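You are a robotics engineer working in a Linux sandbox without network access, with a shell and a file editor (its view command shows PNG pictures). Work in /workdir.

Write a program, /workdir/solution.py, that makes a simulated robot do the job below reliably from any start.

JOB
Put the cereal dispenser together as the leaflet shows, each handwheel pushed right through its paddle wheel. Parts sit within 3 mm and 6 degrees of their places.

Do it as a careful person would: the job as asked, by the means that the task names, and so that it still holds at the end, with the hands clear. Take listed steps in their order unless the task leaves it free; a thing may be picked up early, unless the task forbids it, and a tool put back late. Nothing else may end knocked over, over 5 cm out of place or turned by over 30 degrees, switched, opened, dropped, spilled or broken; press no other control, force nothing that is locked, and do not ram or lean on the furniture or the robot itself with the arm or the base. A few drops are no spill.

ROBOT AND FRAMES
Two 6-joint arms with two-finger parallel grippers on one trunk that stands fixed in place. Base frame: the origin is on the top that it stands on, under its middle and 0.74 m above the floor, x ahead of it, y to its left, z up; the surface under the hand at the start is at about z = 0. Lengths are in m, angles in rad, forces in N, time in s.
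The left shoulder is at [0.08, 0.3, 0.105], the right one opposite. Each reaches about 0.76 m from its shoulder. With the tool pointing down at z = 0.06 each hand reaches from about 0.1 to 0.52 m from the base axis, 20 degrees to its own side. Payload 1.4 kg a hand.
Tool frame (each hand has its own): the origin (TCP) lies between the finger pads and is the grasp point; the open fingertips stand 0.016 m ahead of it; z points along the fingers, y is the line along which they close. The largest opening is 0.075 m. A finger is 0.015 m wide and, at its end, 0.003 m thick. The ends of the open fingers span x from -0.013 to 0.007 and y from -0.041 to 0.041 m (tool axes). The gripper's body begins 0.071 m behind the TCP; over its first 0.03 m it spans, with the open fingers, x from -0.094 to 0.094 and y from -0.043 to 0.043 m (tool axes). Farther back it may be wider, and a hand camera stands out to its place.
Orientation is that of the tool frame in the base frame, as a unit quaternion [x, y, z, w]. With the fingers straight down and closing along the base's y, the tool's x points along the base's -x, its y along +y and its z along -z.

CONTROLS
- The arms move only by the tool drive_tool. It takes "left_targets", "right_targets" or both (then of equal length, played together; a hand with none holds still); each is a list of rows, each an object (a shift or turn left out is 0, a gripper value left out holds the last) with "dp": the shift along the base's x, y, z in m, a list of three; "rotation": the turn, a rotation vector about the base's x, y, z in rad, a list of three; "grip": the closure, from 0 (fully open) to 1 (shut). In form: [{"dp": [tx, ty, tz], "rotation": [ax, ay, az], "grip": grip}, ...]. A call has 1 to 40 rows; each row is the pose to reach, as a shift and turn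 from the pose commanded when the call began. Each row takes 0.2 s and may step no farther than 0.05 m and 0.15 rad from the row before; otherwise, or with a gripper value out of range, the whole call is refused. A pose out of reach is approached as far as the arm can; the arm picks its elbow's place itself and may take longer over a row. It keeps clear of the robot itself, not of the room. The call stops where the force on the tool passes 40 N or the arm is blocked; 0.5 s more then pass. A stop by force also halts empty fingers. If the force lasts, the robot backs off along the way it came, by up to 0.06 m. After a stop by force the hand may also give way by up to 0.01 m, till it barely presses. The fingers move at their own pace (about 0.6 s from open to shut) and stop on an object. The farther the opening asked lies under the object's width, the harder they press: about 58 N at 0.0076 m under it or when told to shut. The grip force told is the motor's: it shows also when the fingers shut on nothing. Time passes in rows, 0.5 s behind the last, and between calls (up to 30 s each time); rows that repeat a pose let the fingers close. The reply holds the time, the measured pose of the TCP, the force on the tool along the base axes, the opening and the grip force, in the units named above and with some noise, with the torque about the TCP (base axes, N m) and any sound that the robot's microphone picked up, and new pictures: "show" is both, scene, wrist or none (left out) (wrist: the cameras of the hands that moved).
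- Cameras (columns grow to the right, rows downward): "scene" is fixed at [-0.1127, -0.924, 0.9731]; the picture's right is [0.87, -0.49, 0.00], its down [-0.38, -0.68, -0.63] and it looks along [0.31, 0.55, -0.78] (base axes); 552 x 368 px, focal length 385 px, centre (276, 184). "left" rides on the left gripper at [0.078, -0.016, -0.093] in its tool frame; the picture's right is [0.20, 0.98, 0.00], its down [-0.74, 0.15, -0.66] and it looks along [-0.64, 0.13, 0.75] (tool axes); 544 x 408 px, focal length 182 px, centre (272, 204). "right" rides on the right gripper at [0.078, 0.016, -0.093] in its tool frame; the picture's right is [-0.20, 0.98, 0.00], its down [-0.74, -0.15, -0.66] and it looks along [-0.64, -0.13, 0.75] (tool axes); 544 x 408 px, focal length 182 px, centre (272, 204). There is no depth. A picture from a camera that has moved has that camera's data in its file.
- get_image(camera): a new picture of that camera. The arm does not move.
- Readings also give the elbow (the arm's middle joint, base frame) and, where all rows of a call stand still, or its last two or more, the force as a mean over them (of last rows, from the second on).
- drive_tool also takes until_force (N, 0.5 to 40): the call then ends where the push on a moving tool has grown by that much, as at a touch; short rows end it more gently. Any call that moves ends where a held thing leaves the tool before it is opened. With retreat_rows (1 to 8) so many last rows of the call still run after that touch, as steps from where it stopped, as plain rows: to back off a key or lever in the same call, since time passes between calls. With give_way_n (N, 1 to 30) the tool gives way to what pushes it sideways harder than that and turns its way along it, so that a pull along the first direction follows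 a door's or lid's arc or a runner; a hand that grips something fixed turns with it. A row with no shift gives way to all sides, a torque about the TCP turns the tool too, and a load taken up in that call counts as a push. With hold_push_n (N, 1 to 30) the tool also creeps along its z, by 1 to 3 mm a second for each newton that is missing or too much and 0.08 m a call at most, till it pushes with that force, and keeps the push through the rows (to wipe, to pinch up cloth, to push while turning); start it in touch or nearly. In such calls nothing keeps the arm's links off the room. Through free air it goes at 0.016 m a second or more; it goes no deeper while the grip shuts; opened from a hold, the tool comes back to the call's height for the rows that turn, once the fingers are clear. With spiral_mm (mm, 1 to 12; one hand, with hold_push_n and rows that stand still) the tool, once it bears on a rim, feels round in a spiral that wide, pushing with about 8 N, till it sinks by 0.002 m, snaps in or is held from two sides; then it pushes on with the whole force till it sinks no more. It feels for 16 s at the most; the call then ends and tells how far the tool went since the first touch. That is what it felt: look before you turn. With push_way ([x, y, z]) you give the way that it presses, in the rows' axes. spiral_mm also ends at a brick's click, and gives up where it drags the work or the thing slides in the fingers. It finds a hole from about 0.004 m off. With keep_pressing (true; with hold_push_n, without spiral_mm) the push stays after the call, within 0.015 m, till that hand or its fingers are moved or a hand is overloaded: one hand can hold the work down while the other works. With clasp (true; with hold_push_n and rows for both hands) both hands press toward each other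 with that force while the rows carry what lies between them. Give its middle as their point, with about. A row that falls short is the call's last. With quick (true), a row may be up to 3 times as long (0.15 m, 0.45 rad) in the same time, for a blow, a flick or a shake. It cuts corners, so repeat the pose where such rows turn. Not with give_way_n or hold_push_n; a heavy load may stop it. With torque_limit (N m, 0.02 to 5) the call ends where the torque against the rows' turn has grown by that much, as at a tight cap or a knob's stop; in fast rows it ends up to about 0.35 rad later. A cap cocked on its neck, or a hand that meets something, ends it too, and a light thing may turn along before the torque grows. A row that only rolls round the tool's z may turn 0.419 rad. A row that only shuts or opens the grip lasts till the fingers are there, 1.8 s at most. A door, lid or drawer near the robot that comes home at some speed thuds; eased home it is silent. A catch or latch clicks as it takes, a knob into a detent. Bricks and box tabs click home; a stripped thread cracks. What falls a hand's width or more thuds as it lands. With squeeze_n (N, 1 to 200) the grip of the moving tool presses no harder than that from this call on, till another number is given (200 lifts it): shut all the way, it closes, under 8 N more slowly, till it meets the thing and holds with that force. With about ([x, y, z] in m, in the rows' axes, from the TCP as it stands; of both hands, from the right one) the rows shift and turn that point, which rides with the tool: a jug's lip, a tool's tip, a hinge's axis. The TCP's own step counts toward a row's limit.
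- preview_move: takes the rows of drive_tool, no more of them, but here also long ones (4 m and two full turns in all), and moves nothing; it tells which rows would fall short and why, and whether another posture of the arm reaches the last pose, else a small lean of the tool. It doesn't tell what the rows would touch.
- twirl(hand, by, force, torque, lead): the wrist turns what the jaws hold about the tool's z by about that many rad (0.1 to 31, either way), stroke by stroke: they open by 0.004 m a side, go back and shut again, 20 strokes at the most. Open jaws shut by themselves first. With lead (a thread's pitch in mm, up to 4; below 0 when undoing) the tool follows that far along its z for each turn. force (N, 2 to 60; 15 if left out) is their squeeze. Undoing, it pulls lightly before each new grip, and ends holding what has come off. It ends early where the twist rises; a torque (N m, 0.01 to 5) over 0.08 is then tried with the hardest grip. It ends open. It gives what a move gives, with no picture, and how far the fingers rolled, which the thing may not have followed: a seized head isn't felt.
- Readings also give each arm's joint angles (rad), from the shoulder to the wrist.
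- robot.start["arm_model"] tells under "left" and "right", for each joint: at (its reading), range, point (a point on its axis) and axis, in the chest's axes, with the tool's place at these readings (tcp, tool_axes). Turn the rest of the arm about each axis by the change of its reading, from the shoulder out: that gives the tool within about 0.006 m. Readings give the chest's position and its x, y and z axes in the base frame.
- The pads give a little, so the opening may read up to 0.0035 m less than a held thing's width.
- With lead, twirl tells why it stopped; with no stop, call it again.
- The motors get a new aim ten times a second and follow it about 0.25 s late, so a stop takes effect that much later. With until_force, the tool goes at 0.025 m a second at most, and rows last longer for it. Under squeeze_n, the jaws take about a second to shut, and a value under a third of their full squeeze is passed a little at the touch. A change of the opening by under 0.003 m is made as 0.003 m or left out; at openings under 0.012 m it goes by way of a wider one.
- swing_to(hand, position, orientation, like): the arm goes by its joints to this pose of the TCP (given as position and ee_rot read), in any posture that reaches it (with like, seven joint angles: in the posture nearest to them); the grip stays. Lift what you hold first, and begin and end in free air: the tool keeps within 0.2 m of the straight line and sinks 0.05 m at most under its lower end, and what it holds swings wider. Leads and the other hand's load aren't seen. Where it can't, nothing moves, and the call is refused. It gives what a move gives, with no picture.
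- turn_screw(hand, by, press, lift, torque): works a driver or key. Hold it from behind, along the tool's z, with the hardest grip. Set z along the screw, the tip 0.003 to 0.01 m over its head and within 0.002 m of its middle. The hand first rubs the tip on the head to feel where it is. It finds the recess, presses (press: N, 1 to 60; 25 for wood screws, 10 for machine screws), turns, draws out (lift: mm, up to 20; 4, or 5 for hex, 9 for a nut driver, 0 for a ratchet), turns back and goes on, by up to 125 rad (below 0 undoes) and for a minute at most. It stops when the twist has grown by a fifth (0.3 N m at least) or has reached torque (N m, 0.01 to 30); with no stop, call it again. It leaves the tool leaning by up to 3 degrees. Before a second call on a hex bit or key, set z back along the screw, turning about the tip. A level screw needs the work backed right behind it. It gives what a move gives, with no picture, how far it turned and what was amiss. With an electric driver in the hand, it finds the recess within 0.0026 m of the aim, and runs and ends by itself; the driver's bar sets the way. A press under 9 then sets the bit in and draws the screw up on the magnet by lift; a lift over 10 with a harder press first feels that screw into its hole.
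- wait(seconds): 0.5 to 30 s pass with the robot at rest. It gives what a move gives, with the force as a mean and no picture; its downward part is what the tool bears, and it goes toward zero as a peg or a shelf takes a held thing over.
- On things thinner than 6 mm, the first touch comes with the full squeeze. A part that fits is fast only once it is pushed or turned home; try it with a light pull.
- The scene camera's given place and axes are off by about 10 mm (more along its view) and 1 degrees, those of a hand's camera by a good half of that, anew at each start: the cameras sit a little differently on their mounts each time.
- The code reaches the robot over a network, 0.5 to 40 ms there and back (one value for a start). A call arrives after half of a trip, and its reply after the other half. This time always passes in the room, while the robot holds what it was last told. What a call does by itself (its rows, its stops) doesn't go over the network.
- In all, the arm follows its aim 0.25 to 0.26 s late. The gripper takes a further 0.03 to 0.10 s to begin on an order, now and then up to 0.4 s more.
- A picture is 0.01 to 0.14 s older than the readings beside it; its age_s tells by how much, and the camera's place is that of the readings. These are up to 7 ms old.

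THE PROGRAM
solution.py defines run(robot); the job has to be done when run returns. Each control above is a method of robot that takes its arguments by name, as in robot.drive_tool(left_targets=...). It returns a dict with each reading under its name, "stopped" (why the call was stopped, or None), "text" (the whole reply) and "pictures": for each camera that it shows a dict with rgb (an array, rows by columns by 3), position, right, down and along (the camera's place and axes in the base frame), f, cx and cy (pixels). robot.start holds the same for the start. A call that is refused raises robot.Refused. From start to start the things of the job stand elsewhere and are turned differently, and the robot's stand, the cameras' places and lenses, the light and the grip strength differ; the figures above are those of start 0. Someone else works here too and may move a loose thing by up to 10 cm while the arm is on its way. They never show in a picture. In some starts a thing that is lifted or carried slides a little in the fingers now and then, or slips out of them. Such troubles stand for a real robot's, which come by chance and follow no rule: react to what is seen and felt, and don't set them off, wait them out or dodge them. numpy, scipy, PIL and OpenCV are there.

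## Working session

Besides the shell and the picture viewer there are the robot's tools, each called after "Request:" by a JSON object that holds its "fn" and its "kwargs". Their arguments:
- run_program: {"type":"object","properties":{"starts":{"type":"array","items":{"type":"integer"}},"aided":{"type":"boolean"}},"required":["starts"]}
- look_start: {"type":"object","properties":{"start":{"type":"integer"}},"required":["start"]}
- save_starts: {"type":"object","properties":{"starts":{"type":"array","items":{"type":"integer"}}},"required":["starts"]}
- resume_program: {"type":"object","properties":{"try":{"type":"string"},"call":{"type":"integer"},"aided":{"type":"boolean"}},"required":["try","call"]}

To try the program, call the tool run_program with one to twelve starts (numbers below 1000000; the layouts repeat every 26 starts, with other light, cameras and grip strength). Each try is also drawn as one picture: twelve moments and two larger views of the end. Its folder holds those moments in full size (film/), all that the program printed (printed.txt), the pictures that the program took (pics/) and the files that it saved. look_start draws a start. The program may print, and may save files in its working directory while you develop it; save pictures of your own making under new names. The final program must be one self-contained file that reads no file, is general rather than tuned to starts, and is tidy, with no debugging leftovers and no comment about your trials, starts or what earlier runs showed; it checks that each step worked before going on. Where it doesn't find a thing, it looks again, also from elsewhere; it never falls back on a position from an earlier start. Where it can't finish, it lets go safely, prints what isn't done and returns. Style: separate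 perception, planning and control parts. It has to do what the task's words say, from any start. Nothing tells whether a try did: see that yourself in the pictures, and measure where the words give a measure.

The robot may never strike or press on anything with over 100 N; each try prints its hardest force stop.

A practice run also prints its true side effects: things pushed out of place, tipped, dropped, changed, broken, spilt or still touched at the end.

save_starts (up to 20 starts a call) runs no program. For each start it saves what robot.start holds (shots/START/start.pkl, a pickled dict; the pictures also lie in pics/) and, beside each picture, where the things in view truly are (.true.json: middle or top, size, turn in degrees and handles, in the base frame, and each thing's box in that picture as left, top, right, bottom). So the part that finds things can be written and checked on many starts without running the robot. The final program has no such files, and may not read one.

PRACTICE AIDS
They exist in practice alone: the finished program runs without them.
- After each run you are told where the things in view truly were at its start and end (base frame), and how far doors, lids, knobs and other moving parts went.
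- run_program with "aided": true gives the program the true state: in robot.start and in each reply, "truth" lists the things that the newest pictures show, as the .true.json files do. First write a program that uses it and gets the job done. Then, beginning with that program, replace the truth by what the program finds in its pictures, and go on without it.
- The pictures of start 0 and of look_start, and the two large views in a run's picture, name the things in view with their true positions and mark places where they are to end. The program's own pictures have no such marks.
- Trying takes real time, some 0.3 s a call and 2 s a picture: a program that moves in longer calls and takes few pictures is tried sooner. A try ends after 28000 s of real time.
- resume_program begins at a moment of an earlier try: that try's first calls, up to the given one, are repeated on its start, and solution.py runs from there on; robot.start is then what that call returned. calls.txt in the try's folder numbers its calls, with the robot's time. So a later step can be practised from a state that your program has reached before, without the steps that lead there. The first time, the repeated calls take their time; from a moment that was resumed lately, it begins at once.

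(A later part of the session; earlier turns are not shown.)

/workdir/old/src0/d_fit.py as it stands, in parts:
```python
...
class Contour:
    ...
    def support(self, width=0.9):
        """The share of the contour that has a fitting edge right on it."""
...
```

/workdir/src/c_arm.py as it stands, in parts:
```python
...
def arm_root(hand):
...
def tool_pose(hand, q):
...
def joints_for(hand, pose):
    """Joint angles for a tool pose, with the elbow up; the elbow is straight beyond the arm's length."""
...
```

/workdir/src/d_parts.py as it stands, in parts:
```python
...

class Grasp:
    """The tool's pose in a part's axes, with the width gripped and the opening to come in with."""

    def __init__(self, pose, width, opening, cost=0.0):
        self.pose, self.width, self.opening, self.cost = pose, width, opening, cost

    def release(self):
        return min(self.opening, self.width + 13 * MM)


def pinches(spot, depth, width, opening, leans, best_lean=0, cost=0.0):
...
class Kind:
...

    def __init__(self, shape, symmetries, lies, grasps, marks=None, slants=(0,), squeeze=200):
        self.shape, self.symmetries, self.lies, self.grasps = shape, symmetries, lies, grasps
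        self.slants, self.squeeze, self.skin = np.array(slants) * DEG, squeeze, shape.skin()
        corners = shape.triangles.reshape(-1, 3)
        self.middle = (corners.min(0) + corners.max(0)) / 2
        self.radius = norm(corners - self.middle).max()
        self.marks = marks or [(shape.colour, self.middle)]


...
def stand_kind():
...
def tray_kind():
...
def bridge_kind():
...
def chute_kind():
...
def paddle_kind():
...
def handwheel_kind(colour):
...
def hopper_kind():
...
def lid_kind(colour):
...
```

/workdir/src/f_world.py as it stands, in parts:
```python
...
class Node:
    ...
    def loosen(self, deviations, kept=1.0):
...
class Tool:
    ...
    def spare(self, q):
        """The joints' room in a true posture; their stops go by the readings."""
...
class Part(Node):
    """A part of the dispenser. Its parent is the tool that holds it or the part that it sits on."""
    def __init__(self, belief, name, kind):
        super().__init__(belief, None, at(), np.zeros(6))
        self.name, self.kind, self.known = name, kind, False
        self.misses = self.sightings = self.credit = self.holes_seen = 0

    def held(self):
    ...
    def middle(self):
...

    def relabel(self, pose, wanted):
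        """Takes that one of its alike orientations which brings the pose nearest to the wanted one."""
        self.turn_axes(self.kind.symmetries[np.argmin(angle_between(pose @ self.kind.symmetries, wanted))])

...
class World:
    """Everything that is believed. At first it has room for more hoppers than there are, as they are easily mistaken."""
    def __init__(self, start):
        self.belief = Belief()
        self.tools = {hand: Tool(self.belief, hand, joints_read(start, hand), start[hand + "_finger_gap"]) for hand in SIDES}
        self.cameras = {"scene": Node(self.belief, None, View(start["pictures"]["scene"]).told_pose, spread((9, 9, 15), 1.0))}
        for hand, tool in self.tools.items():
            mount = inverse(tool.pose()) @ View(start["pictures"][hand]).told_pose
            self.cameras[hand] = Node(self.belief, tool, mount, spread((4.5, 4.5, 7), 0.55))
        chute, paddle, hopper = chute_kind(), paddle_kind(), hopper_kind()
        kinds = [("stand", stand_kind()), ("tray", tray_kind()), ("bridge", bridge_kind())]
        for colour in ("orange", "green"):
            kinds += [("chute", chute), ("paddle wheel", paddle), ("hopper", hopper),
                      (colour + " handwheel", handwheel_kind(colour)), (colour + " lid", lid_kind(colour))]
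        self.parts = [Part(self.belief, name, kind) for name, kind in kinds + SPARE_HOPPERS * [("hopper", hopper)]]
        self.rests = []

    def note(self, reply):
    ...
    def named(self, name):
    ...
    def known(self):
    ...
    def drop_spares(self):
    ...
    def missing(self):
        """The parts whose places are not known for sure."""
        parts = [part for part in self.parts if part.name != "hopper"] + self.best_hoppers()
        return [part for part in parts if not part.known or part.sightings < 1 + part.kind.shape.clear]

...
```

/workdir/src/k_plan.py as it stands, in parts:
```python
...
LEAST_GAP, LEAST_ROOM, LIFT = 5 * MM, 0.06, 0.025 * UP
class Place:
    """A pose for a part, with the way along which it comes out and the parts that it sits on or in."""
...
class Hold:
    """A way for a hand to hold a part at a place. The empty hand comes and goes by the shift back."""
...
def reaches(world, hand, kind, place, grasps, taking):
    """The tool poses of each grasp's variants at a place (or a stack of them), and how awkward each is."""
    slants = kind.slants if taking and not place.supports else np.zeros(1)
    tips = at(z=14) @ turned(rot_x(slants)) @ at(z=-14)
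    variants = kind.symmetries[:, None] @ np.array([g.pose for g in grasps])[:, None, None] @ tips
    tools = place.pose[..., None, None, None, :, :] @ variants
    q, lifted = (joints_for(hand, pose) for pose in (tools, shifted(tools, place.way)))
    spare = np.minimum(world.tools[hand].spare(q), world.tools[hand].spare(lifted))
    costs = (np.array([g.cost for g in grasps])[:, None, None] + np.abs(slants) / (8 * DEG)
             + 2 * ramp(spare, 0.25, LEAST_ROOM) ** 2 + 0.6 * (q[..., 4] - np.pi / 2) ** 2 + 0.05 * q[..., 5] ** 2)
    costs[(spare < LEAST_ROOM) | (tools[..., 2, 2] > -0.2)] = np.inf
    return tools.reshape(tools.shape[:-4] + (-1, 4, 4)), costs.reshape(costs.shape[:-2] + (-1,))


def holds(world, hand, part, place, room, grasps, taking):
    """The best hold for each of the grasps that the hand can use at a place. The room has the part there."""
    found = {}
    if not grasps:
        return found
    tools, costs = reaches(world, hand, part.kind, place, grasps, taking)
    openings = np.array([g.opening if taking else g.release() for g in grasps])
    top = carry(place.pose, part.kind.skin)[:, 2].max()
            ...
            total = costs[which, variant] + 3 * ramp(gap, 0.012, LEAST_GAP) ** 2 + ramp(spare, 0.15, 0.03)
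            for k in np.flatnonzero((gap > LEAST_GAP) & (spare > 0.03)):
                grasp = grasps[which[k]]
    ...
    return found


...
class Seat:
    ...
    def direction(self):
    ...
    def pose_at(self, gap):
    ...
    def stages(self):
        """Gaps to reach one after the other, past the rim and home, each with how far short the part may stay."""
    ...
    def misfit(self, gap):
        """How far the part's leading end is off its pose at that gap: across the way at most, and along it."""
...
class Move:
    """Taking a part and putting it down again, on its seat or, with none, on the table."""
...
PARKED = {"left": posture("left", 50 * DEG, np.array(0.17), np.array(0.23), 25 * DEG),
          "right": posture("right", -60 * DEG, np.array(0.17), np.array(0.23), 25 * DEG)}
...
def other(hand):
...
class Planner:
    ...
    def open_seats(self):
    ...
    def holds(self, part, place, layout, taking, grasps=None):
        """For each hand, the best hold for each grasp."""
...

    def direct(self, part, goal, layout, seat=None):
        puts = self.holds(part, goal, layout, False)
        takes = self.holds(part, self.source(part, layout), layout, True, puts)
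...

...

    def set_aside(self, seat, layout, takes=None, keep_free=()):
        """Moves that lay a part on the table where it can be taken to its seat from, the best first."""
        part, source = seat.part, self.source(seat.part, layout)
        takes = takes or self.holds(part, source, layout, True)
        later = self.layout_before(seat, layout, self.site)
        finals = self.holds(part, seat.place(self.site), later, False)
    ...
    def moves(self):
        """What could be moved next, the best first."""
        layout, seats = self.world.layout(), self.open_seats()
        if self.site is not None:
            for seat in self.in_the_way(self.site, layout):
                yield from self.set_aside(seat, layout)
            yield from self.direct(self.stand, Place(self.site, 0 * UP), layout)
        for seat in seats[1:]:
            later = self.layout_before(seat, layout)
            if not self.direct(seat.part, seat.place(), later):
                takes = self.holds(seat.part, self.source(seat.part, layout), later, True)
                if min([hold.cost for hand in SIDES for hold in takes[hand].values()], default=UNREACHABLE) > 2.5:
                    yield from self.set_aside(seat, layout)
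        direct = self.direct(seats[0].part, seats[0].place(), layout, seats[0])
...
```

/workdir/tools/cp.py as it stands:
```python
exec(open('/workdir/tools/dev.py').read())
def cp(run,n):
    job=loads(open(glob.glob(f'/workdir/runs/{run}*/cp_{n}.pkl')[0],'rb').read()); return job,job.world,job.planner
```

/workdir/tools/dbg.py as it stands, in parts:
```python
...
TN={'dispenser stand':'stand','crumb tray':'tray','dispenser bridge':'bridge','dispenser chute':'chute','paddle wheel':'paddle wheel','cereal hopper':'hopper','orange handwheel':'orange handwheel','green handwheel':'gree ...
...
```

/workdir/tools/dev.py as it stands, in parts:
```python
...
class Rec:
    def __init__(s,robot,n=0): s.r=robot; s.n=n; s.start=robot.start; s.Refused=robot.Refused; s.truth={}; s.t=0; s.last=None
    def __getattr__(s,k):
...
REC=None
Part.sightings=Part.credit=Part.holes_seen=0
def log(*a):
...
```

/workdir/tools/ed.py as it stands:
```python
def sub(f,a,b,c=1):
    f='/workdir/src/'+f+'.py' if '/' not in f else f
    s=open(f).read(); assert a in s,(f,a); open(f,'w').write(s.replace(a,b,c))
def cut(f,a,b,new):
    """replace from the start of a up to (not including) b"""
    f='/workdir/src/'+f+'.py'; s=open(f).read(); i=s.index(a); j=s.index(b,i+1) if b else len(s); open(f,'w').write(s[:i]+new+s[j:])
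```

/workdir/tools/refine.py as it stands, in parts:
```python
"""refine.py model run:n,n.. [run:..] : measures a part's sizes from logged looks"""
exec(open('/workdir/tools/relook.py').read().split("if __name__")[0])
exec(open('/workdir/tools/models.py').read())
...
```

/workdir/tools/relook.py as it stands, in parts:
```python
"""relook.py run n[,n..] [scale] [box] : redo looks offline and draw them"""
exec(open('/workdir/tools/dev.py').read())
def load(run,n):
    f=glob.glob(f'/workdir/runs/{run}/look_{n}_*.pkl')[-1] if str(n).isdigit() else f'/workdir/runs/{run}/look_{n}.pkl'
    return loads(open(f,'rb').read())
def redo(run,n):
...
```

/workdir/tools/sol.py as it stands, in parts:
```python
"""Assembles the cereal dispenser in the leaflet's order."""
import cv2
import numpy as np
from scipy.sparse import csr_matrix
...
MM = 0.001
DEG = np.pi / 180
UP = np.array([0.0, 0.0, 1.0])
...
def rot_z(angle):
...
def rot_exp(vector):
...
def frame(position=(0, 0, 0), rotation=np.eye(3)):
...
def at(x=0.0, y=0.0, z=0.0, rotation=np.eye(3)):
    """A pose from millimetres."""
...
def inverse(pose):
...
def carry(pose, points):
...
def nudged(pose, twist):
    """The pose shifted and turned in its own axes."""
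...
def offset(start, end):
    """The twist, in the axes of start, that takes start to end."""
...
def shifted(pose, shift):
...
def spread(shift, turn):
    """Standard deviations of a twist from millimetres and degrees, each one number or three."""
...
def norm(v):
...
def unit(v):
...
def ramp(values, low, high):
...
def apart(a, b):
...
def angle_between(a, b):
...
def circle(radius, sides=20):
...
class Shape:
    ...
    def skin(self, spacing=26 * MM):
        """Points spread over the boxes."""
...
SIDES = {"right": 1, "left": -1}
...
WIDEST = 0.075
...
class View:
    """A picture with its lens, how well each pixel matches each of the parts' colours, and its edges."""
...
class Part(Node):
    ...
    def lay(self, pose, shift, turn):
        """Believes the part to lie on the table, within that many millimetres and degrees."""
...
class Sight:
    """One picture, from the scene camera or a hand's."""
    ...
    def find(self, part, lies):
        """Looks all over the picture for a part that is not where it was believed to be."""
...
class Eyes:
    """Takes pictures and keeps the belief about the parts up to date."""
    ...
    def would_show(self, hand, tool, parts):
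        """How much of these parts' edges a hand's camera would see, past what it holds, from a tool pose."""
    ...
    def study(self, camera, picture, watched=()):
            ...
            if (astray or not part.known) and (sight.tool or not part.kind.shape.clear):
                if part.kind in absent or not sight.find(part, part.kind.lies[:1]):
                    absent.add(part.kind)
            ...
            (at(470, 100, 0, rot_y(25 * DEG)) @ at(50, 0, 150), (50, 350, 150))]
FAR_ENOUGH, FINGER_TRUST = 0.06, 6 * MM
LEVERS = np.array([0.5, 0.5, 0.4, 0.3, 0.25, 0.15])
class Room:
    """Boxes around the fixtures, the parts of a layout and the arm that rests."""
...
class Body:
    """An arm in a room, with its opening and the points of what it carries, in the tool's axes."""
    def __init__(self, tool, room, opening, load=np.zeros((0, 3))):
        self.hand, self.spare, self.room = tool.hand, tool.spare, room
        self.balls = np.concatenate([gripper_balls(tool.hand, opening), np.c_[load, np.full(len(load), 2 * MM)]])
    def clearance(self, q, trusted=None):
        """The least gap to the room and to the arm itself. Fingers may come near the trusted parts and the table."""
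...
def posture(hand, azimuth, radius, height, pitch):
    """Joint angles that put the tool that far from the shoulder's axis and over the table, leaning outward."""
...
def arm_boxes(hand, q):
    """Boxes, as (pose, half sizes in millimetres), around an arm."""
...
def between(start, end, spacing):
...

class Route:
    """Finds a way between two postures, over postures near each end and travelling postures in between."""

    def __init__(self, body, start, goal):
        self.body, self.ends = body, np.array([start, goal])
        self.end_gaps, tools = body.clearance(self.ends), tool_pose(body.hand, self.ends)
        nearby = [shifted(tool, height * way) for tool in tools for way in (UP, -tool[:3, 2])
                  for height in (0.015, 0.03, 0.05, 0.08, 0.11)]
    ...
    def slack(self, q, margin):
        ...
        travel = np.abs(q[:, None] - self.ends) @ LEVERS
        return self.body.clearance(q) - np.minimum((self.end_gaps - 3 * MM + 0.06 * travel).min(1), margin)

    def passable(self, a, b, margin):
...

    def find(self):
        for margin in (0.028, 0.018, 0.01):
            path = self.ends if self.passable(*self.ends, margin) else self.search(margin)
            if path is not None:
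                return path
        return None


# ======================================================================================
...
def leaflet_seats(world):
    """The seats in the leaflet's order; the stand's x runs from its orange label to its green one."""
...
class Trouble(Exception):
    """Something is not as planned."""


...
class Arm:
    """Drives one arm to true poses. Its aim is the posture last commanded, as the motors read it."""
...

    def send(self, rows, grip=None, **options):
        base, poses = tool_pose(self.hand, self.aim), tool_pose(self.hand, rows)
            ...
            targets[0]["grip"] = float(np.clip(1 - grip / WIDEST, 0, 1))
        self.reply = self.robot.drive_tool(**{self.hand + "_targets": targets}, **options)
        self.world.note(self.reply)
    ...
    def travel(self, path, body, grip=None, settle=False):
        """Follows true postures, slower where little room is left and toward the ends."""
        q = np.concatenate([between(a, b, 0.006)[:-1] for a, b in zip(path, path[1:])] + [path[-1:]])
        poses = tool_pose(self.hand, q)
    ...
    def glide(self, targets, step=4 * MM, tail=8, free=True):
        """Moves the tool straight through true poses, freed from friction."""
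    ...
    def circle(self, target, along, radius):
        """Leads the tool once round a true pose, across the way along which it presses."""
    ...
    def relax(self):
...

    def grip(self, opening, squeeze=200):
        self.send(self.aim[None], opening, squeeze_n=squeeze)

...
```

```bash
cd /workdir; export OMP_NUM_THREADS=1 OPENBLAS_NUM_THREADS=1; cp src/p_job.py old/p_job_v1.py; cat > src/n_handle.py <<'EOF'


# ======================================================================================
# Control: taking a part, putting it in its place and checking that it is there
# ======================================================================================

PRESS = 2.5 * MM


class Hand:
    """One arm, guided by the eyes."""

    def __init__(self, robot, world, eyes, name):
        self.world, self.eyes, self.name = world, eyes, name
        self.arm, self.tool = Arm(robot, world, name), world.tools[name]
        self.gripped = None

    def look(self, watched=()):
        return self.eyes.look(self.name, watched)

    def body(self, opening=0.0):
        """The arm, with what it holds, in the room as it is now."""
        idle = self.world.tools[other(self.name)]
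        room = Room(self.world.layout(), self.world.rests + arm_boxes(idle.hand, idle.joints()))
        load = [carry(part.local, part.kind.skin) for part in self.world.known() if part.parent is self.tool]
        return Body(self.tool, room, max(opening, self.tool.opening), *load)

    def go(self, goal, grip=None, settle=False, short=0.0):
        """Goes to a tool pose, or stops that far short of it. Tells whether there was a way to go."""
        body = self.body(grip or 0.0)
        path = Route(body, self.tool.joints(), joints_for(self.name, goal)).find()
        if path is None:
            raise Trouble(f"the {self.name} arm finds no clear way")
        path = dense(path, 0.01)
        count = np.flatnonzero(apart(tool_pose(self.name, path), goal) >= short).max(initial=0)
        if count:
            self.arm.travel(path[:count + 1], body, grip, settle)
        return count > 0

    def park(self):
        if np.abs(self.tool.joints() - PARKED[self.name]).max() > 8 * DEG:
            self.go(tool_pose(self.name, PARKED[self.name]))

    def rise(self):
        """Goes straight up from the start, over everything that stands on the table."""
        start = self.tool.pose()
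        outward = unit((start[:3, 3] - arm_root(self.name)) * [1, 1, 0])
        pitched = rot_exp(np.cross(outward, UP) * 22 * DEG) @ start[:3, :3]
        poses = np.array([start, shifted(start, 0.015 * UP), frame(start[:3, 3] + 0.1 * UP - 0.04 * outward, pitched)])
        self.arm.travel(joints_for(self.name, poses), self.body())

    def withdraw(self, shift):
        self.arm.glide([shifted(self.tool.pose(), shift)], step=5 * MM, tail=3, free=False)

    def confirm(self, part, expected):
        """Makes sure that a part still lies where the plan has it. Tells whether it showed."""
        sight = self.look([part])
        if part.misses or not part.known:
            raise Change(f"the {part.name} is not where it was")
        part.relabel(part.pose(), expected)
        if apart(part.pose(), expected) > 0.012 or angle_between(part.pose(), expected) > 10 * DEG:
            raise Change(f"the {part.name} has moved")
        return part in sight.fits

    def approach(self, part, hold):
        """Brings the open hand over a part, with a look from a safe distance on the way."""
        relative = inverse(hold.place.pose) @ hold.tool
        hover = lambda: shifted(part.pose() @ relative, hold.back)
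        if self.go(hover(), hold.grasp.opening, short=0.08):
            self.confirm(part, hold.place.pose)
        self.go(hover(), hold.grasp.opening, settle=True)
        for _ in range(3):
            if not self.confirm(part, hold.place.pose):
                raise Trouble(f"the {part.name} does not show from above")
            if apart(self.tool.pose(), hover()) < 6 * MM:
                break
            self.arm.glide([hover()])
        return hover(), part.pose() @ relative

    def take(self, part, hold):
        hover, target = self.approach(part, hold)
        self.arm.glide([hover, target], step=5 * MM)
        if apart(self.tool.pose(), target) > 1.5 * MM:
            self.arm.glide([target])
        self.arm.grip(0.0)
        if abs(self.tool.opening + 1.2 * MM - hold.grasp.width) > 4 * MM:
            self.arm.grip(hold.grasp.opening)
            self.withdraw(hold.back)
            raise Trouble(f"the fingers did not close on the {part.name} as they should")
        variants = part.kind.symmetries @ hold.grasp.pose
        actual = inverse(part.pose()) @ self.tool.pose()
        nominal = variants[np.argmin(angle_between(variants, actual) + 10 * apart(variants, actual))]
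        grasp = nudged(nominal, offset(nominal, actual) * [1, 0, 1, 0, 1, 0])
        part.put(self.tool, inverse(grasp), spread((2, 0.7, 2), (1.5, 3, 1.5)))
        part.grasp, self.gripped = hold.grasp, self.tool.opening
        self.withdraw(hold.place.way)
        self.watch_held(part)

    def watch_held(self, part, supports=()):
        """Sees how a part sits in the fingers now."""
        part.loosen(spread((0.5, 0.2, 0.5), (0.3, 0.6, 0.3)))
        self.look([part, *supports])
        if part.misses == 1:
            self.look([part, *supports])
        if self.has_lost(part):
            raise Change(f"the {part.name} has slipped out of the fingers")

    def has_lost(self, part):
        return self.tool.opening < self.gripped - 5 * MM or (part.misses > 1 and self.tool.opening < 0.5 * self.gripped + 0.3 * MM)

    def carry_near(self, part, place):
        """Carries a part toward its place, and makes sure from a safe distance that nothing has moved there."""
        supports = [(support, support.pose()) for support in place.supports]
        if self.go(shifted(place.pose, place.way) @ inverse(part.local), short=0.11):
            self.eyes.look("scene")
            self.watch_held(part, place.supports)
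        if any(not support.known or apart(support.pose(), pose) > 0.015 for support, pose in supports):
            raise Change("the stand has moved")

    def vantage(self, part, seat):
        """A tool pose near the front of a seat from which its supports show past the held part."""
        front, body = seat.pose_at(norm(seat.way)) @ inverse(part.local), self.body()
        poses = shifted(front, np.mgrid[-0.06:0.07:0.03, -0.06:0.07:0.03, 0.02:0.06:0.03].reshape(3, -1).T)
        q = joints_for(self.name, poses)
        poses = poses[(body.spare(q) > 0.1) & (body.clearance(q) > 0.02)]
        merits = [min(self.eyes.would_show(self.name, pose, seat.place().supports), 200) - 1500 * apart(pose, front) for pose in poses]
        for pose in poses[np.argsort(merits)[::-1]]:
            if Route(body, *joints_for(self.name, np.array([pose, front]))).is_straight(0.01):
                return pose
        return front

    def align(self, part, seat):
        """Brings a held part right in front of its seat, looking and correcting in turn."""
        ready = seat.depth + 3 * MM
        for _ in range(4):
            for _ in range(3):
                self.arm.glide([seat.pose_at(ready) @ inverse(part.local)])
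                across, along = seat.misfit(ready)
                if across < 1.0 * MM and abs(along) < 2 * MM:
                    break
            self.watch_held(part, seat.place().supports)
            if seat.misfit(ready)[0] < 1.2 * MM:
                return
        if seat.misfit(ready)[0] > 3 * MM:
            raise Trouble(f"the {part.name} does not come in line with its place")

    def press(self, part, seat, gap, slack):
        """Moves a held part on till that gap is left, feeling round where it bears on a rim. Tells if it got there."""
        target = lambda: seat.pose_at(gap - PRESS * (gap == 0)) @ inverse(part.local)
        self.arm.glide([target()], step=2 * MM, tail=5, free=False)
        for radius in (2 * MM, 3.5 * MM, 5 * MM) if seat.firm else ():
            if seat.misfit(gap)[1] < 0.8 * slack:
                break
            self.arm.circle(target(), seat.direction(), radius)
        self.watch_held(part, seat.place().supports)
        return seat.misfit(gap)[1] < slack

    def insert(self, part, seat):
        front = lambda: seat.pose_at(norm(seat.way)) @ inverse(part.local)
        self.go(self.vantage(part, seat))
        self.watch_held(part, seat.place().supports)
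        self.go(front(), settle=True)
        for _ in range(3):
            self.align(part, seat)
            if all(self.press(part, seat, *stage) for stage in seat.stages()):
                return
            self.withdraw((seat.depth + 3 * MM - seat.misfit(0.0)[1]) * seat.direction())
        self.arm.glide([front()], tail=3)
        raise Trouble(f"the {part.name} does not go in")

    def set_down(self, part, place):
        tool = lambda shift: shifted(place.pose, shift) @ inverse(part.local)
        self.go(tool(place.way))
        self.watch_held(part)
        self.arm.glide([tool(place.way / 3), tool(-1.5 * MM * UP)], tail=4, free=False)

    def release(self, part, hold, seat):
        self.arm.relax()
        self.arm.grip(hold.grasp.release())
        if seat:
            part.put(seat.support.part, seat.local, seat.play)
        else:
            part.lay(level(part.pose(), part.kind), 5, 4)
        self.withdraw(hold.back)
        self.look([part])

    def put(self, part, hold, seat):
        self.carry_near(part, hold.place)
        if seat:
            self.insert(part, seat)
        else:
            self.set_down(part, hold.place)
        self.release(part, hold, seat)


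def level(pose, kind):
    """The resting pose nearest to a pose."""
    lies = np.concatenate([lie @ kind.symmetries for lie in kind.lies])
    lie = lies[np.argmax(lies[:, 2, :3] @ pose[2, :3])]
    turn = pose[:3, :3] @ lie[:3, :3].T
    flat = rot_z(np.arctan2(turn[1, 0] - turn[0, 1], turn[0, 0] + turn[1, 1]))
    return frame(np.r_[pose[:2, 3], lie[2, 3]], flat @ lie[:3, :3])
EOF
cat > src/p_job.py <<'EOF'


# ======================================================================================
# The job: looking round, moving one part after the other, and coping with troubles
# ======================================================================================

SURVEY = {"left": (-55, -10), "right": (65, 25, -25, -70)}
MOST_STEPS = 60


class Job:
    def __init__(self, robot):
        self.world = World(robot.start)
        self.eyes = Eyes(robot, self.world)
        self.hands = {name: Hand(robot, self.world, self.eyes, name) for name in SIDES}
        self.planner = None
        for camera in ("scene", "left", "right"):
            self.eyes.study(camera, robot.start["pictures"][camera])

    def survey(self):
        for hand in self.hands.values():
            hand.rise()
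        for name, azimuths in SURVEY.items():
            for k, azimuth in enumerate(azimuths):
                lookout = tool_pose(name, posture(name, azimuth * DEG, np.array(0.17), np.array(0.205), 20 * DEG))
                self.hands[name].go(lookout, WIDEST * (1 - k % 2 * 0.6))
                self.hands[name].look()
            self.hands[name].park()
        self.eyes.look("scene")
        self.search()
        self.world.drop_spares()
        self.world.rests = [(part.pose() @ at(0, 28, -7), (16, 7, 10)) for part in self.world.known() if "handwheel" in part.name]

    def search(self):
        """Looks from one place after another for the parts whose places are not known."""
        visited = []
        while self.world.missing() and len(visited) < 14:
            name, lookout = next_lookout(self.world, visited)
            visited.append((name, lookout))
            try:
                self.hands[other(name)].park()
                self.hands[name].go(lookout, WIDEST)
            except Trouble:
                continue
            self.hands[name].look()
            if len(visited) % 4 == 0:
                self.eyes.look("scene")

    def carry_out(self, move):
        hand, part, hold = self.hands[move.put.hand], move.part, move.take
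        try:
            self.hands[other(hand.name)].park()
            if not part.held():
                hand.take(part, move.take)
            hold = move.put
            put = self.planner.as_held(move)
            if put is None:
                raise Trouble(f"the {part.name} cannot be put there as it is held")
            part.relabel(put.tool @ part.local, put.place.pose)
            hand.put(part, put, move.seat)
        except Change:
            raise
        except Trouble:
            self.world.setbacks.append(hold)
            raise
        part.times_moved += 1

    def recover(self):
        """After a trouble, finds out whether the hands still have what they held."""
        for hand in self.hands.values():
            for part in self.world.known():
                if part.parent is hand.tool:
                    hand.look([part])
                    hand.look([part])
                    if hand.has_lost(part):
                        part.lose()
        self.eyes.look("scene")

    def step(self):
        """Does the next thing that is to be done. Tells whether there was one."""
        if not any(part.held() for part in self.world.parts):
            self.search()
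        if not self.planner.open_seats():
            return False
        move = self.planner.next_move()
        if move is None:
            raise DeadEnd(f"the hands find no way to put the {self.planner.open_seats()[0].part.name} in")
        self.carry_out(move)
        return True

    def assemble(self):
        self.survey()
        self.planner = Planner(self.world)
        for _ in range(MOST_STEPS):
            try:
                if not self.step():
                    return
            except Trouble as trouble:
                print(f"Trying again, as {trouble}.")
                self.recover()
        raise DeadEnd("too many attempts have failed")

    def finish(self):
        for hand in self.hands.values():
            hand.park()


def run(robot):
    job = Job(robot)
    try:
        job.assemble()
    except (DeadEnd, Trouble, robot.Refused) as reason:
        print(f"Stopping, as {reason}.")
    job.finish()
EOF
cat > /tmp/e.py <<'EOF'
exec(open('/workdir/tools/ed.py').read())
sub('m_control','''    """Something is not as planned."""
''','''    """Something did not work as planned."""


class Change(Trouble):
    """A thing has moved or slipped, so the plan no longer holds."""


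class DeadEnd(Exception):
    """The job cannot be finished."""
''')
sub('m_control','q = np.concatenate([between(a, b, 0.006)[:-1] for a, b in zip(path, path[1:])] + [path[-1:]])','q = dense(path, 0.006)')
sub('m_control','''    def grip(self, opening, squeeze=200):
        self.send(self.aim[None], opening, squeeze_n=squeeze)''','''    def grip(self, opening):
        self.send(self.aim[None], opening)''')
sub('m_control','def send(self, rows, grip=None, **options):','def send(self, rows, grip=None):')
sub('m_control','targets}, **options)','targets})')
sub('d_parts',', slants=(0,), squeeze=200):',', slants=(0,)):')
sub('d_parts','self.slants, self.squeeze, self.skin = np.array(slants) * DEG, squeeze, shape.skin()','self.slants, self.skin = np.array(slants) * DEG, shape.skin()')
cut('d_parts','class Grasp','    def release','''class Grasp:
    """The tool's pose in a part's axes, with the width gripped and the opening to come in with.

    A grasp that is only planned keeps the full margins; one that has been made needs just a share of them.
    """

    def __init__(self, pose, width, opening, cost=0.0, margins=1.0):
        self.pose, self.width, self.opening, self.cost, self.margins = pose, width, opening, cost, margins

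''')
sub('f_world','''        self.misses = self.sightings = self.credit = self.holes_seen = 0
''','''        self.misses = self.sightings = self.credit = self.holes_seen = self.times_moved = 0
        self.grasp, self.fallen = None, False
''')
sub('f_world','''    def relabel(self, pose, wanted):''','''    def lose(self):
        """Believes the part to have fallen from where it was."""
        self.put(None, self.pose(), spread(50, 30))
        self.known, self.fallen = False, True

    def relabel(self, pose, wanted):''')
sub('f_world','        self.rests = []\n','        self.rests, self.setbacks = [], []\n')
sub('f_world','not part.known or part.sightings <','not part.known or part.misses and part.parent is None or part.sightings <')
sub('g_sight','sight.find(part, part.kind.lies[:1])','sight.find(part, part.kind.lies if part.fallen else part.kind.lies[:1])')
sub('j_room','''class Route:
    """Finds a way between two postures, over postures near each end and travelling postures in between."""

    def __init__(self, body, start, goal):
        self.body, self.ends = body, np.array([start, goal])
        self.end_gaps, tools = body.clearance(self.ends), tool_pose(body.hand, self.ends)
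''','''def dense(path, spacing):
    return np.concatenate([between(a, b, spacing)[:-1] for a, b in zip(path, path[1:])] + [path[-1:]])


class Route:
    """Finds a way between two postures. An empty hand keeps over the height of all loose things where it can."""

    def __init__(self, body, start, goal):
        self.body, self.ends, self.climb = body, np.array([start, goal]), 0.0
        self.end_gaps, self.end_tools = body.clearance(self.ends), tool_pose(body.hand, self.ends)

    def lay_nodes(self):
        """Postures near each end, and travelling postures in between."""
        body, tools = self.body, self.end_tools
''')
sub('j_room','''        return self.body.clearance(q) - np.minimum((self.end_gaps - 3 * MM + 0.06 * travel).min(1), margin)
''','''        gaps = self.body.clearance(q) - np.minimum((self.end_gaps - 3 * MM + 0.06 * travel).min(1), margin)
        places, ends = tool_pose(self.body.hand, q)[:, :3, 3], self.end_tools[:, :3, 3]
        lowest = (ends[:, 2] - 0.05 + self.climb * norm(places[:, None, :2] - ends[:, :2])).min(1)
        return np.minimum(gaps, places[:, 2] - np.minimum(lowest, OVERHEAD))

    def is_straight(self, margin):
        return self.passable(*self.ends, margin)
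''')
cut('j_room','    def find(self):',None,'''    def find(self):
        self.lay_nodes()
        for self.climb, margin in ((1.4, 0.028), (0.0, 0.028), (0.0, 0.018), (0.0, 0.01), (0.0, 0.006))[self.body.laden:]:
            path = self.ends if self.is_straight(margin) else self.search(margin)
            if path is not None:
                return path
        return None
''')
sub('j_room','FAR_ENOUGH, FINGER_TRUST = 0.06, 6 * MM','FAR_ENOUGH, FINGER_TRUST, OVERHEAD = 0.06, 6 * MM, 0.165')
sub('j_room','self.hand, self.spare, self.room = tool.hand, tool.spare, room','self.hand, self.spare, self.room, self.laden = tool.hand, tool.spare, room, len(load) > 0')
sub('k_plan','''    costs[(spare < LEAST_ROOM) | (tools''','''    for failed in world.setbacks:
        costs += (failed.hand == hand) * 1.5 * ((apart(tools, failed.tool) < 0.02) & (angle_between(tools, failed.tool) < 8 * DEG))
    costs[(spare < LEAST_ROOM * grasps[0].margins) | (tools''')
sub('k_plan','(gap > LEAST_GAP) & (spare > 0.03)','(gap > LEAST_GAP * grasps[0].margins) & (spare > 0.03)')
sub('k_plan','''    def direct(self, part, goal, layout, seat=None):
        puts''','''    def present_hold(self, part):
        """How a part is held now, in the form in which holds are planned."""
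        grasp = Grasp(inverse(part.local), part.grasp.width, part.grasp.opening, margins=0.4)
        hold = Hold(part.parent.hand, grasp, Place(part.pose()), part.parent.pose(), 0 * UP, 0.0)
        return {hold.hand: {grasp: hold}, other(hold.hand): {}}

    def as_held(self, move):
        """The hold at the end of a move, now that the part is in the fingers, or None if it is not possible."""
        place = move.seat.place() if move.seat else move.put.place
        puts = self.holds(move.part, place, self.world.layout(), False, self.present_hold(move.part))
        return next(iter(puts[move.put.hand].values()), None)

    def direct(self, part, goal, layout, seat=None):
        if part.held():
            takes = self.present_hold(part)
            puts = self.holds(part, goal, layout, False, takes)
            return [Move(part, takes[hand][grasp], put, seat) for hand in SIDES for grasp, put in puts[hand].items()]
        puts''')
sub('k_plan','''        part, source = seat.part, self.source(seat.part, layout)
        takes = takes or self.holds(part, source, layout, True)
''','''        part = seat.part
        source = Place(part.pose()) if part.held() else self.source(part, layout)
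        takes = self.present_hold(part) if part.held() else self.holds(part, source, layout, True)
''')
sub('k_plan','def set_aside(self, seat, layout, takes=None, keep_free=()):','def set_aside(self, seat, layout, keep_free=()):')
sub('k_plan','''        layout, seats = self.world.layout(), self.open_seats()
''','''        layout, seats = self.world.layout(), self.open_seats()
        for seat in seats:
            if seat.part.held():
                if seat is seats[0] and self.stand.known:
                    yield from (move for move in self.direct(seat.part, seat.place(), layout, seat) if move.put.cost < 5)
                yield from self.set_aside(seat, layout)
                return
        if not (seats[0].part.known and self.stand.known):
            return
        seats = [seat for seat in seats if seat.part.known]
''')
open('/workdir/src/k_plan.py','a').write('''
    def has_routes(self, move):
        part, tool, layout = move.part, self.world.tools[move.put.hand], self.world.layout()
        joints = lambda hold, shift: joints_for(tool.hand, shifted(hold.tool, shift))
        empty = Body(tool, self.room(layout, tool.hand), move.take.grasp.opening)
        laden = Body(tool, self.room({p: pose for p, pose in layout.items() if p is not part}, tool.hand), move.take.grasp.width,
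                     carry(inverse(move.take.tool) @ move.take.place.pose, part.kind.skin))
        lifted = tool.joints() if part.held() else joints(move.take, move.take.place.way)
        return (Route(laden, lifted, joints(move.put, move.put.place.way)).find() is not None
                and (part.held() or Route(empty, PARKED[tool.hand], joints(move.take, move.take.back)).find() is not None))

    def next_move(self):
        return next(filter(self.has_routes, islice(self.moves(), 25)), None)


def next_lookout(world, visited):
    """A hand and a tool pose from which to look for the missing parts, away from where has been looked from."""
    lost = [part.middle() * [1, 1, 0] for part in world.missing() if part.sightings]
    wanted = np.array(lost) if lost else np.mgrid[0.1:0.5:0.1, -0.7:0.31:0.1, 0:1].reshape(3, -1).T
    best = (-np.inf, None, None)
    for hand, tool in world.tools.items():
        body = Body(tool, Room(world.layout(), arm_boxes(other(hand), PARKED[other(hand)])), WIDEST)
        q = np.concatenate([posture(hand, azimuth * DEG, np.array([0.14, 0.2, 0.28, 0.36, 0.25, 0.35]),
                                    np.array([0.18, 0.2, 0.19, 0.19, 0.3, 0.3]), np.array([15, 20, 10, 10, 40, 35]) * DEG)
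                            for azimuth in range(-110, 111, 15)])
        q = np.concatenate([q + [0, 0, 0, 0, 0, roll] for roll in (0.0, -1.2, 1.2)])
        poses = tool_pose(hand, q[(tool.spare(q) > 0.1) & (body.clearance(q) > 0.03)])
        cameras = poses @ world.cameras[hand].local
        seen = carry(inverse(cameras), wanted)
        merits = np.mean(ramp(unit(seen)[..., 2], 0.6, 0.85) / np.maximum(norm(seen), 0.25), 1)
        for earlier_hand, earlier in visited:
            merits *= ramp(apart(cameras, earlier @ world.cameras[earlier_hand].local), -0.02, 0.2)
        if len(poses) and merits.max() > best[0]:
            best = (merits.max(), hand, poses[merits.argmax()])
    return best[1:]
''')
sub('a_math','import cv2\n','from itertools import islice\n\nimport cv2\n')
EOF
python3 /tmp/e.py; python3 tools/build.py; cat tools/build.py
```

```text
import glob
def source(): return ''.join(open(f).read() for f in sorted(glob.glob('/workdir/src/*.py')))
if __name__=='__main__': open('/workdir/tools/sol.py','w').write(source())
```

```bash
cd /workdir; export OMP_NUM_THREADS=1 OPENBLAS_NUM_THREADS=1; tail -3 runs/020_start1/calls.txt | cut -c1-200; python3 - <<'EOF'
s=open('/workdir/tools/dev.py').read()
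i=s.index("Part.sightings="); s=s[:i]+'''Part.sightings=Part.credit=Part.holes_seen=Part.times_moved=0; Part.fallen=False; Part.grasp=None; Grasp.margins=1.0
def log(*a):
    with open('log.txt','a') as o: print('%3d %5.0f'%(REC.n,REC.t),*a,file=o)
class P(pickle.Pickler):
    def persistent_id(s,o):
        if isinstance(o,Rec): return 'robot'
        if isinstance(o,Kind): return 'kind:'+KN[id(o)]
KN={}
KINDS={}
def kinds():
    if not KINDS:
        KINDS.update({'stand':stand_kind(),'tray':tray_kind(),'bridge':bridge_kind(),'chute':chute_kind(),'paddle wheel':paddle_kind(),'hopper':hopper_kind()})
        for c in('orange','green'): KINDS[c+' handwheel']=handwheel_kind(c); KINDS[c+' lid']=lid_kind(c)
    return KINDS
class U(pickle.Unpickler):
    def persistent_load(s,p): return REC if p=='robot' else kinds()[p[5:]]
def dumps(o,world):
    KN.update({id(p.kind):p.name for p in world.parts}); b=io.BytesIO(); P(b).dump(o); return b.getvalue()
def loads(b):
    o=U(io.BytesIO(b)).load()
    if isinstance(o,Job):
        o.world.__dict__.setdefault('setbacks',[])
        if hasattr(o,'arms'):
            o.hands={}
            for n,a in o.__dict__.pop('arms').items():
                h=o.hands[n]=Hand.__new__(Hand); h.__dict__.update(world=o.world,eyes=o.eyes,name=n,arm=a,tool=a.tool,gripped=None); a.__dict__.setdefault('vigour',np.ones(6))
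        if o.planner:
            for a,b in zip(o.planner.seats,leaflet_seats(o.world)): a.__dict__.update({k:v for k,v in b.__dict__.items() if k not in("part","support")})
    return o
def checkpoint(job,tag=''):
    for h in job.hands.values(): h.arm.reply={k:v for k,v in h.arm.reply.items() if k!='pictures'}
    v=job.eyes.views; job.eyes.views={}
    open('cp_%d.pkl'%REC.n,'wb').write(dumps(job,job.world)); log('CHECKPOINT',tag); job.eyes.views=v
def short(p): return ''.join(w[:2] for w in p.name.split())
def true_of(p,W):
    T=getattr(REC,'T',None)
    if not T: return None
    REC.truth.update({t['name']:t for t in T if 'stand' in t['name']}); st=REC.truth.get('dispenser stand'); c=[t for t in T if TN.get(t['name'])==p.name]
    if not c or not st: return None
    S=frame((*st['centre'][:2],0),rot_z(st['yaw']*DEG)); m=carry(inverse(W.named('stand')[0].pose()),p.middle())
    t=min(c,key=lambda t:norm(carry(inverse(S),np.array(t['centre']))-m))
    return carry(inverse(S),np.array(t['centre'])),t,st,m
def truth(p,W):
    r=true_of(p,W)
    if r is None: return ''
    x,t,st,m=r
    return 'T %s yaw %d tilt %d z %s bel %s st %s'%((x/MM).round(1),t['yaw']-st['yaw'],t['tilt'],t['foot_top_z'],((m-x)/MM).round(0),st['centre'][:2])
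def wrap(cls,name,after=None,before=None):
    f=getattr(cls,name)
    def g(self,*a,**k):
        if before: before(self,*a,**k)
        r=f(self,*a,**k)
        if after: after(self,r,*a,**k)
        return r
    setattr(cls,name,g)
class Enough(Exception): pass
def hook(steps):
    study=Eyes.study
    def study2(self,camera,picture,watched=()):
        T=getattr(REC,'T',None) if REC.n else REC.start.get('truth')
        with open('look_%d_%s.pkl'%(REC.n,camera),'wb') as o: o.write(dumps((self.world,camera,{**picture,'rgb':cv2.imencode('.png',picture['rgb'])[1]},list(watched),T),self.world))
        t=time.time(); tried={}; fol=Sight.follow; known=set(self.world.known())
        def fol2(s,part,w):
            f=fol(s,part,w); tried[part]=f; return f
        Sight.follow=fol2
        try: s=study(self,camera,picture,watched)
        finally: Sight.follow=fol
        out=''
        for p in self.world.parts:
            f=s.fits.get(p) or tried.get(p)
            if f is not None and (p in watched or f is not tried.get(p) or (p not in s.fits and p.misses)):
                out+=' %s%s %.2f/%d'%('!' if p not in s.fits else '+' if f is not tried.get(p) else '',short(p),f.support,f.size)
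            if self.robot is not None and self.world.rests and (p in known)!=p.known: log('FOUND' if p.known else 'LOST',p.name,camera,(p.middle()/MM).round(),truth(p,self.world))
        log(' look',camera,out)
        return s
    Eyes.study=study2
    def gl(self,r,targets,*a,**k):
        e=offset(targets[-1],self.tool.pose()); R=targets[-1][:3,:3]
        log('  glide err',(R@e[:3]/MM).round(1),(R@e[3:]/DEG).round(1),'F',self.reply[self.hand+'_contact_force'])
    wrap(Arm,'glide',gl)
    wrap(Arm,'grip',lambda self,r,o:log('  grip %.0f -> %.1f'%(o/MM,self.tool.opening/MM)))
    wrap(Seat,'misfit',lambda self,r,gap:log('   misfit@%.0f %.1f %.1f'%(gap/MM,r[0]/MM,r[1]/MM),(offset(self.pose_at(gap),self.part.pose())/spread(1,1)).round(1)))
    wrap(Arm,'circle',lambda self,r,t,a,rad:log('  circle',rad,'F',self.reply[self.hand+'_contact_force']))
    def done(self,r,m):
        p=m.part; log('  DONE',p.name,(offset(m.seat.local,p.local)/spread(1,1)).round(1) if m.seat and p.parent else '',truth(p,self.world))
    def mv(self,m):
        REC.move=m; log('MOVE',m.part.name,m.take.hand,'%.1f'%m.cost,'seat' if m.seat else m.put.place.pose[:2,3],joints_for(m.take.hand,m.take.tool)/DEG//1,joints_for(m.put.hand,m.put.tool)/DEG//1,'plan %.0fs'%(time.process_time()-REC.t0))
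    wrap(Job,'carry_out',done,mv)
    def st(self):
        checkpoint(self); REC.t0=time.process_time(); REC.steps=getattr(REC,'steps',0)+1 if 'steps' in REC.__dict__ else 1
        if REC.steps>steps: raise Enough()
    wrap(Job,'step',None,st)
    def rec(self):
        m=REC.__dict__.get('move'); log('TROUBLE',sys.exc_info()[1],truth(m.part,self.world) if m else '')
    wrap(Job,'recover',None,rec)
def dev_run(robot,resume=None,steps=99):
    global REC
    hook(steps); REC=Rec(robot,resume[1] if resume else 0)
    if resume:
        job=loads(open(glob.glob('/workdir/runs/%s*/cp_%d.pkl'%resume)[0],'rb').read()); job.survey=lambda:None
        pl=job.planner; sol.Planner=lambda w:pl; Job.survey=lambda s:None; del job.survey
        job.eyes.views={h:View(pickle.load(open('/workdir/shots/0/start.pkl','rb'))['pictures'][h]) for h in SIDES}
    else: job=Job(REC)
    try:
        try: job.assemble(); log('FINISHED')
        except (DeadEnd,Trouble,robot.Refused) as r: log('STOPPING',r)
        job.finish(); job.eyes.look('scene')
        for s in job.planner.seats if job.planner else ():
            r=true_of(s.part,job.world)
            if r is not None:
                want=carry(s.pose(at()),s.part.kind.middle); log('END',short(s.part),((r[0]-want)/MM).round(1),'yaw',(r[1]['yaw']-r[2]['yaw']+45)%90-45,'tilt',r[1]['tilt'])
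    except Enough: pass
'''
s=s.replace("self.T=r['truth']","self.T=r['truth']").replace("s.truth={}; s.t=0;","s.truth={}; s.T=None; s.t=0;")
open('/workdir/tools/dev.py','w').write(s)
s=open('/workdir/tools/relook.py').read()
s=s.replace("    return loads(open(f,'rb').read())","    r=loads(open(f,'rb').read())\n    if r[2]['rgb'].ndim<3: r[2]['rgb']=cv2.imdecode(r[2]['rgb'],1)\n    return r")
open('/workdir/tools/relook.py','w').write(s)
EOF
du -sh runs; df -h /workdir | tail -1
cat > solution.py <<'EOF'
exec(open('/workdir/tools/dev.py').read())
def run(robot):
    dev_run(robot,('019',234),9)
EOF
```

```text
244 486.8 s get_image
245 493.1 s drive_tool
246 493.2 s get_image
595M	runs
/dev/vda        252G  2.1G   80G   3% /
```

Request:
{"fn": "resume_program", "kwargs": {"try": "019_start1", "call": 234, "aided": true}}

```text
start 1: the program crashed; ended at 463 s after 0 calls; force stops 0; side effects: none; picture: runs/021_start1/film.png
truly, at the start (base frame, m): dispenser stand middle [0.255, -0.199, 0.065], turned -81.0 degrees; crumb tray middle [0.265, -0.661, 0.01], turned -3.0 degrees; dispenser bridge middle [0.281, 0.29, 0.006], turned -19.0 degrees; dispenser chute middle [0.133, 0.01, 0.033], turned -100.0 degrees; paddle wheel middle [0.296, 0.053, 0.019], turned -99.0 degrees; orange handwheel middle [0.217, 0.162, 0.017], turned -90.0 degrees; cereal hopper middle [0.394, 0.025, 0.065], turned -87.0 degrees; orange hopper lid middle [0.33, 0.142, 0.016], turned -90.0 degrees; dispenser chute middle [0.166, -0.41, 0.033], turned -77.0 degrees; paddle wheel middle [0.135, -0.484, 0.019], turned -95.0 degrees; green handwheel middle [0.217, -0.562, 0.017], turned -90.0 degrees; cereal hopper middle [0.431, -0.319, 0.065], turned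 -114.0 degrees; green hopper lid middle [0.403, -0.465, 0.016], turned -101.0 degrees; dispenser leaflet middle [0.584, 0.126, 0.133], turned -93.0 degrees
truly, at the end (base frame, m): dispenser stand middle [0.255, -0.199, 0.065], turned -81.0 degrees; crumb tray middle [0.254, -0.199, 0.026], turned 99.0 degrees; dispenser bridge middle [0.255, -0.199, 0.116], turned -81.0 degrees; dispenser chute middle [0.246, -0.139, 0.139], turned -81.0 degrees; paddle wheel middle [0.247, -0.139, 0.157], turned -80.0 degrees; orange handwheel middle [0.235, -0.141, 0.157], turned -86.0 degrees; cereal hopper middle [0.394, 0.025, 0.065], turned -87.0 degrees; dispenser chute middle [0.263, -0.258, 0.139], turned -81.0 degrees; paddle wheel middle [0.264, -0.258, 0.157], turned -81.0 degrees; green handwheel middle [0.217, -0.562, 0.017], turned -90.0 degrees; cereal hopper middle [0.431, -0.319, 0.065], turned -114.0 degrees; green hopper lid middle [0.403, -0.465, 0.016], turned -101.0 degrees
Traceback (most recent call last):
  File "solution.py", line 3, in run
    dev_run(robot,('019',234),9)
    ~~~~~~~^^^^^^^^^^^^^^^^^^^^^
  File "<string>", line 126, in dev_run
  File "/workdir/tools/sol.py", line 2209, in assemble
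    if not self.step():
           ~~~~~~~~~^^
  File "<string>", line 72, in g
  File "<string>", line 111, in st
  File "<string>", line 54, in checkpoint
  File "<string>", line 39, in dumps
_pickle.PicklingError: Can't pickle <class 'sol.Planner'>: it's not the same object as sol.Planner
```

```bash
cd /workdir; X='CHECKPOINT|plan 0$|look|glide' W=130 tools/lg
```

```text
/workdir/runs/021_start1
  File "<string>", line 72, in g
  File "<string>", line 111, in st
  File "<string>", line 54, in checkpoint
  File "<string>", line 39, in dumps
_pickle.PicklingError: Can't pickle <class 'sol.Planner'>: it's not the same object as sol.Plannerawk: fatal: cannot open file `/workdir/runs/021_start1/log.txt' for reading: No such file or directory
```

```bash
cd /workdir; export OMP_NUM_THREADS=1 OPENBLAS_NUM_THREADS=1; cat > /tmp/e.py <<'EOF'
exec(open('/workdir/tools/ed.py').read())
sub('p_job','''        self.survey()
        self.planner = Planner(self.world)
''','''        self.survey()
''')
sub('p_job','''if "handwheel" in part.name]
''','''if "handwheel" in part.name]
        self.planner = Planner(self.world)
''')
sub('/workdir/tools/dev.py',"; job.survey=lambda:None\n        pl=job.planner; sol.Planner=lambda w:pl; Job.survey=lambda s:None; del job.survey","; Job.survey=lambda s:None")
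EOF
python3 /tmp/e.py; python3 tools/build.py; cat > /tmp/m.py <<'EOF'
exec(open('/workdir/tools/cp.py').read())
job,W,P=cp('019',234); t=time.time(); m=P.next_move(); print(m.part.name,m.cost,m.seat,time.time()-t); print(next_lookout(W,[]),time.time()-t)
EOF
python3 /tmp/m.py
```

```text
green handwheel 3.177761965999416 None 4.504784345626831
('left', array([[-0.01,  0.97,  0.24,  0.23],
       [ 1.  ,  0.03, -0.09,  0.28],
       [-0.09,  0.24, -0.97,  0.19],
       [ 0.  ,  0.  ,  0.  ,  1.  ]])) 4.525047302246094
```

Request:
{"fn": "resume_program", "kwargs": {"try": "019_start1", "call": 234, "aided": true}}

```text
start 1: the program ran to its end; ended at 827 s after 174 calls; force stops 0; side effects: none; picture: runs/022_start1/film.png
truly, at the start (base frame, m): dispenser stand middle [0.255, -0.199, 0.065], turned -81.0 degrees; crumb tray middle [0.265, -0.661, 0.01], turned -3.0 degrees; dispenser bridge middle [0.281, 0.29, 0.006], turned -19.0 degrees; dispenser chute middle [0.133, 0.01, 0.033], turned -100.0 degrees; paddle wheel middle [0.296, 0.053, 0.019], turned -99.0 degrees; orange handwheel middle [0.217, 0.162, 0.017], turned -90.0 degrees; cereal hopper middle [0.394, 0.025, 0.065], turned -87.0 degrees; orange hopper lid middle [0.33, 0.142, 0.016], turned -90.0 degrees; dispenser chute middle [0.166, -0.41, 0.033], turned -77.0 degrees; paddle wheel middle [0.135, -0.484, 0.019], turned -95.0 degrees; green handwheel middle [0.217, -0.562, 0.017], turned -90.0 degrees; cereal hopper middle [0.431, -0.319, 0.065], turned -114.0 degrees; green hopper lid middle [0.403, -0.465, 0.016], turned -101.0 degrees; dispenser leaflet middle [0.584, 0.126, 0.133], turned -93.0 degrees
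truly, at the end (base frame, m): dispenser stand middle [0.255, -0.199, 0.065], turned -81.0 degrees; crumb tray middle [0.254, -0.199, 0.026], turned 99.0 degrees; dispenser bridge middle [0.256, -0.198, 0.116], turned -81.0 degrees; dispenser chute middle [0.247, -0.138, 0.139], turned -81.0 degrees; paddle wheel middle [0.247, -0.138, 0.157], turned -81.0 degrees; orange handwheel middle [0.236, -0.14, 0.157], turned -86.0 degrees; cereal hopper middle [0.247, -0.138, 0.231], turned -81.0 degrees; orange hopper lid middle [0.33, 0.142, 0.016], turned -90.0 degrees; dispenser chute middle [0.266, -0.258, 0.139], turned -81.0 degrees; paddle wheel middle [0.265, -0.258, 0.157], turned -81.0 degrees; green handwheel middle [0.254, -0.259, 0.157], turned -87.0 degrees; cereal hopper middle [0.266, -0.258, 0.231], turned -81.0 degrees; green hopper lid middle [0.403, -0.465, 0.016], turned -101.0 degrees
Trying again, as the left arm stopped: out of reach.
Trying again, as the left arm stopped: out of reach.
Trying again, as the left arm stopped: out of reach.
Trying again, as the left arm stopped: out of reach.
```

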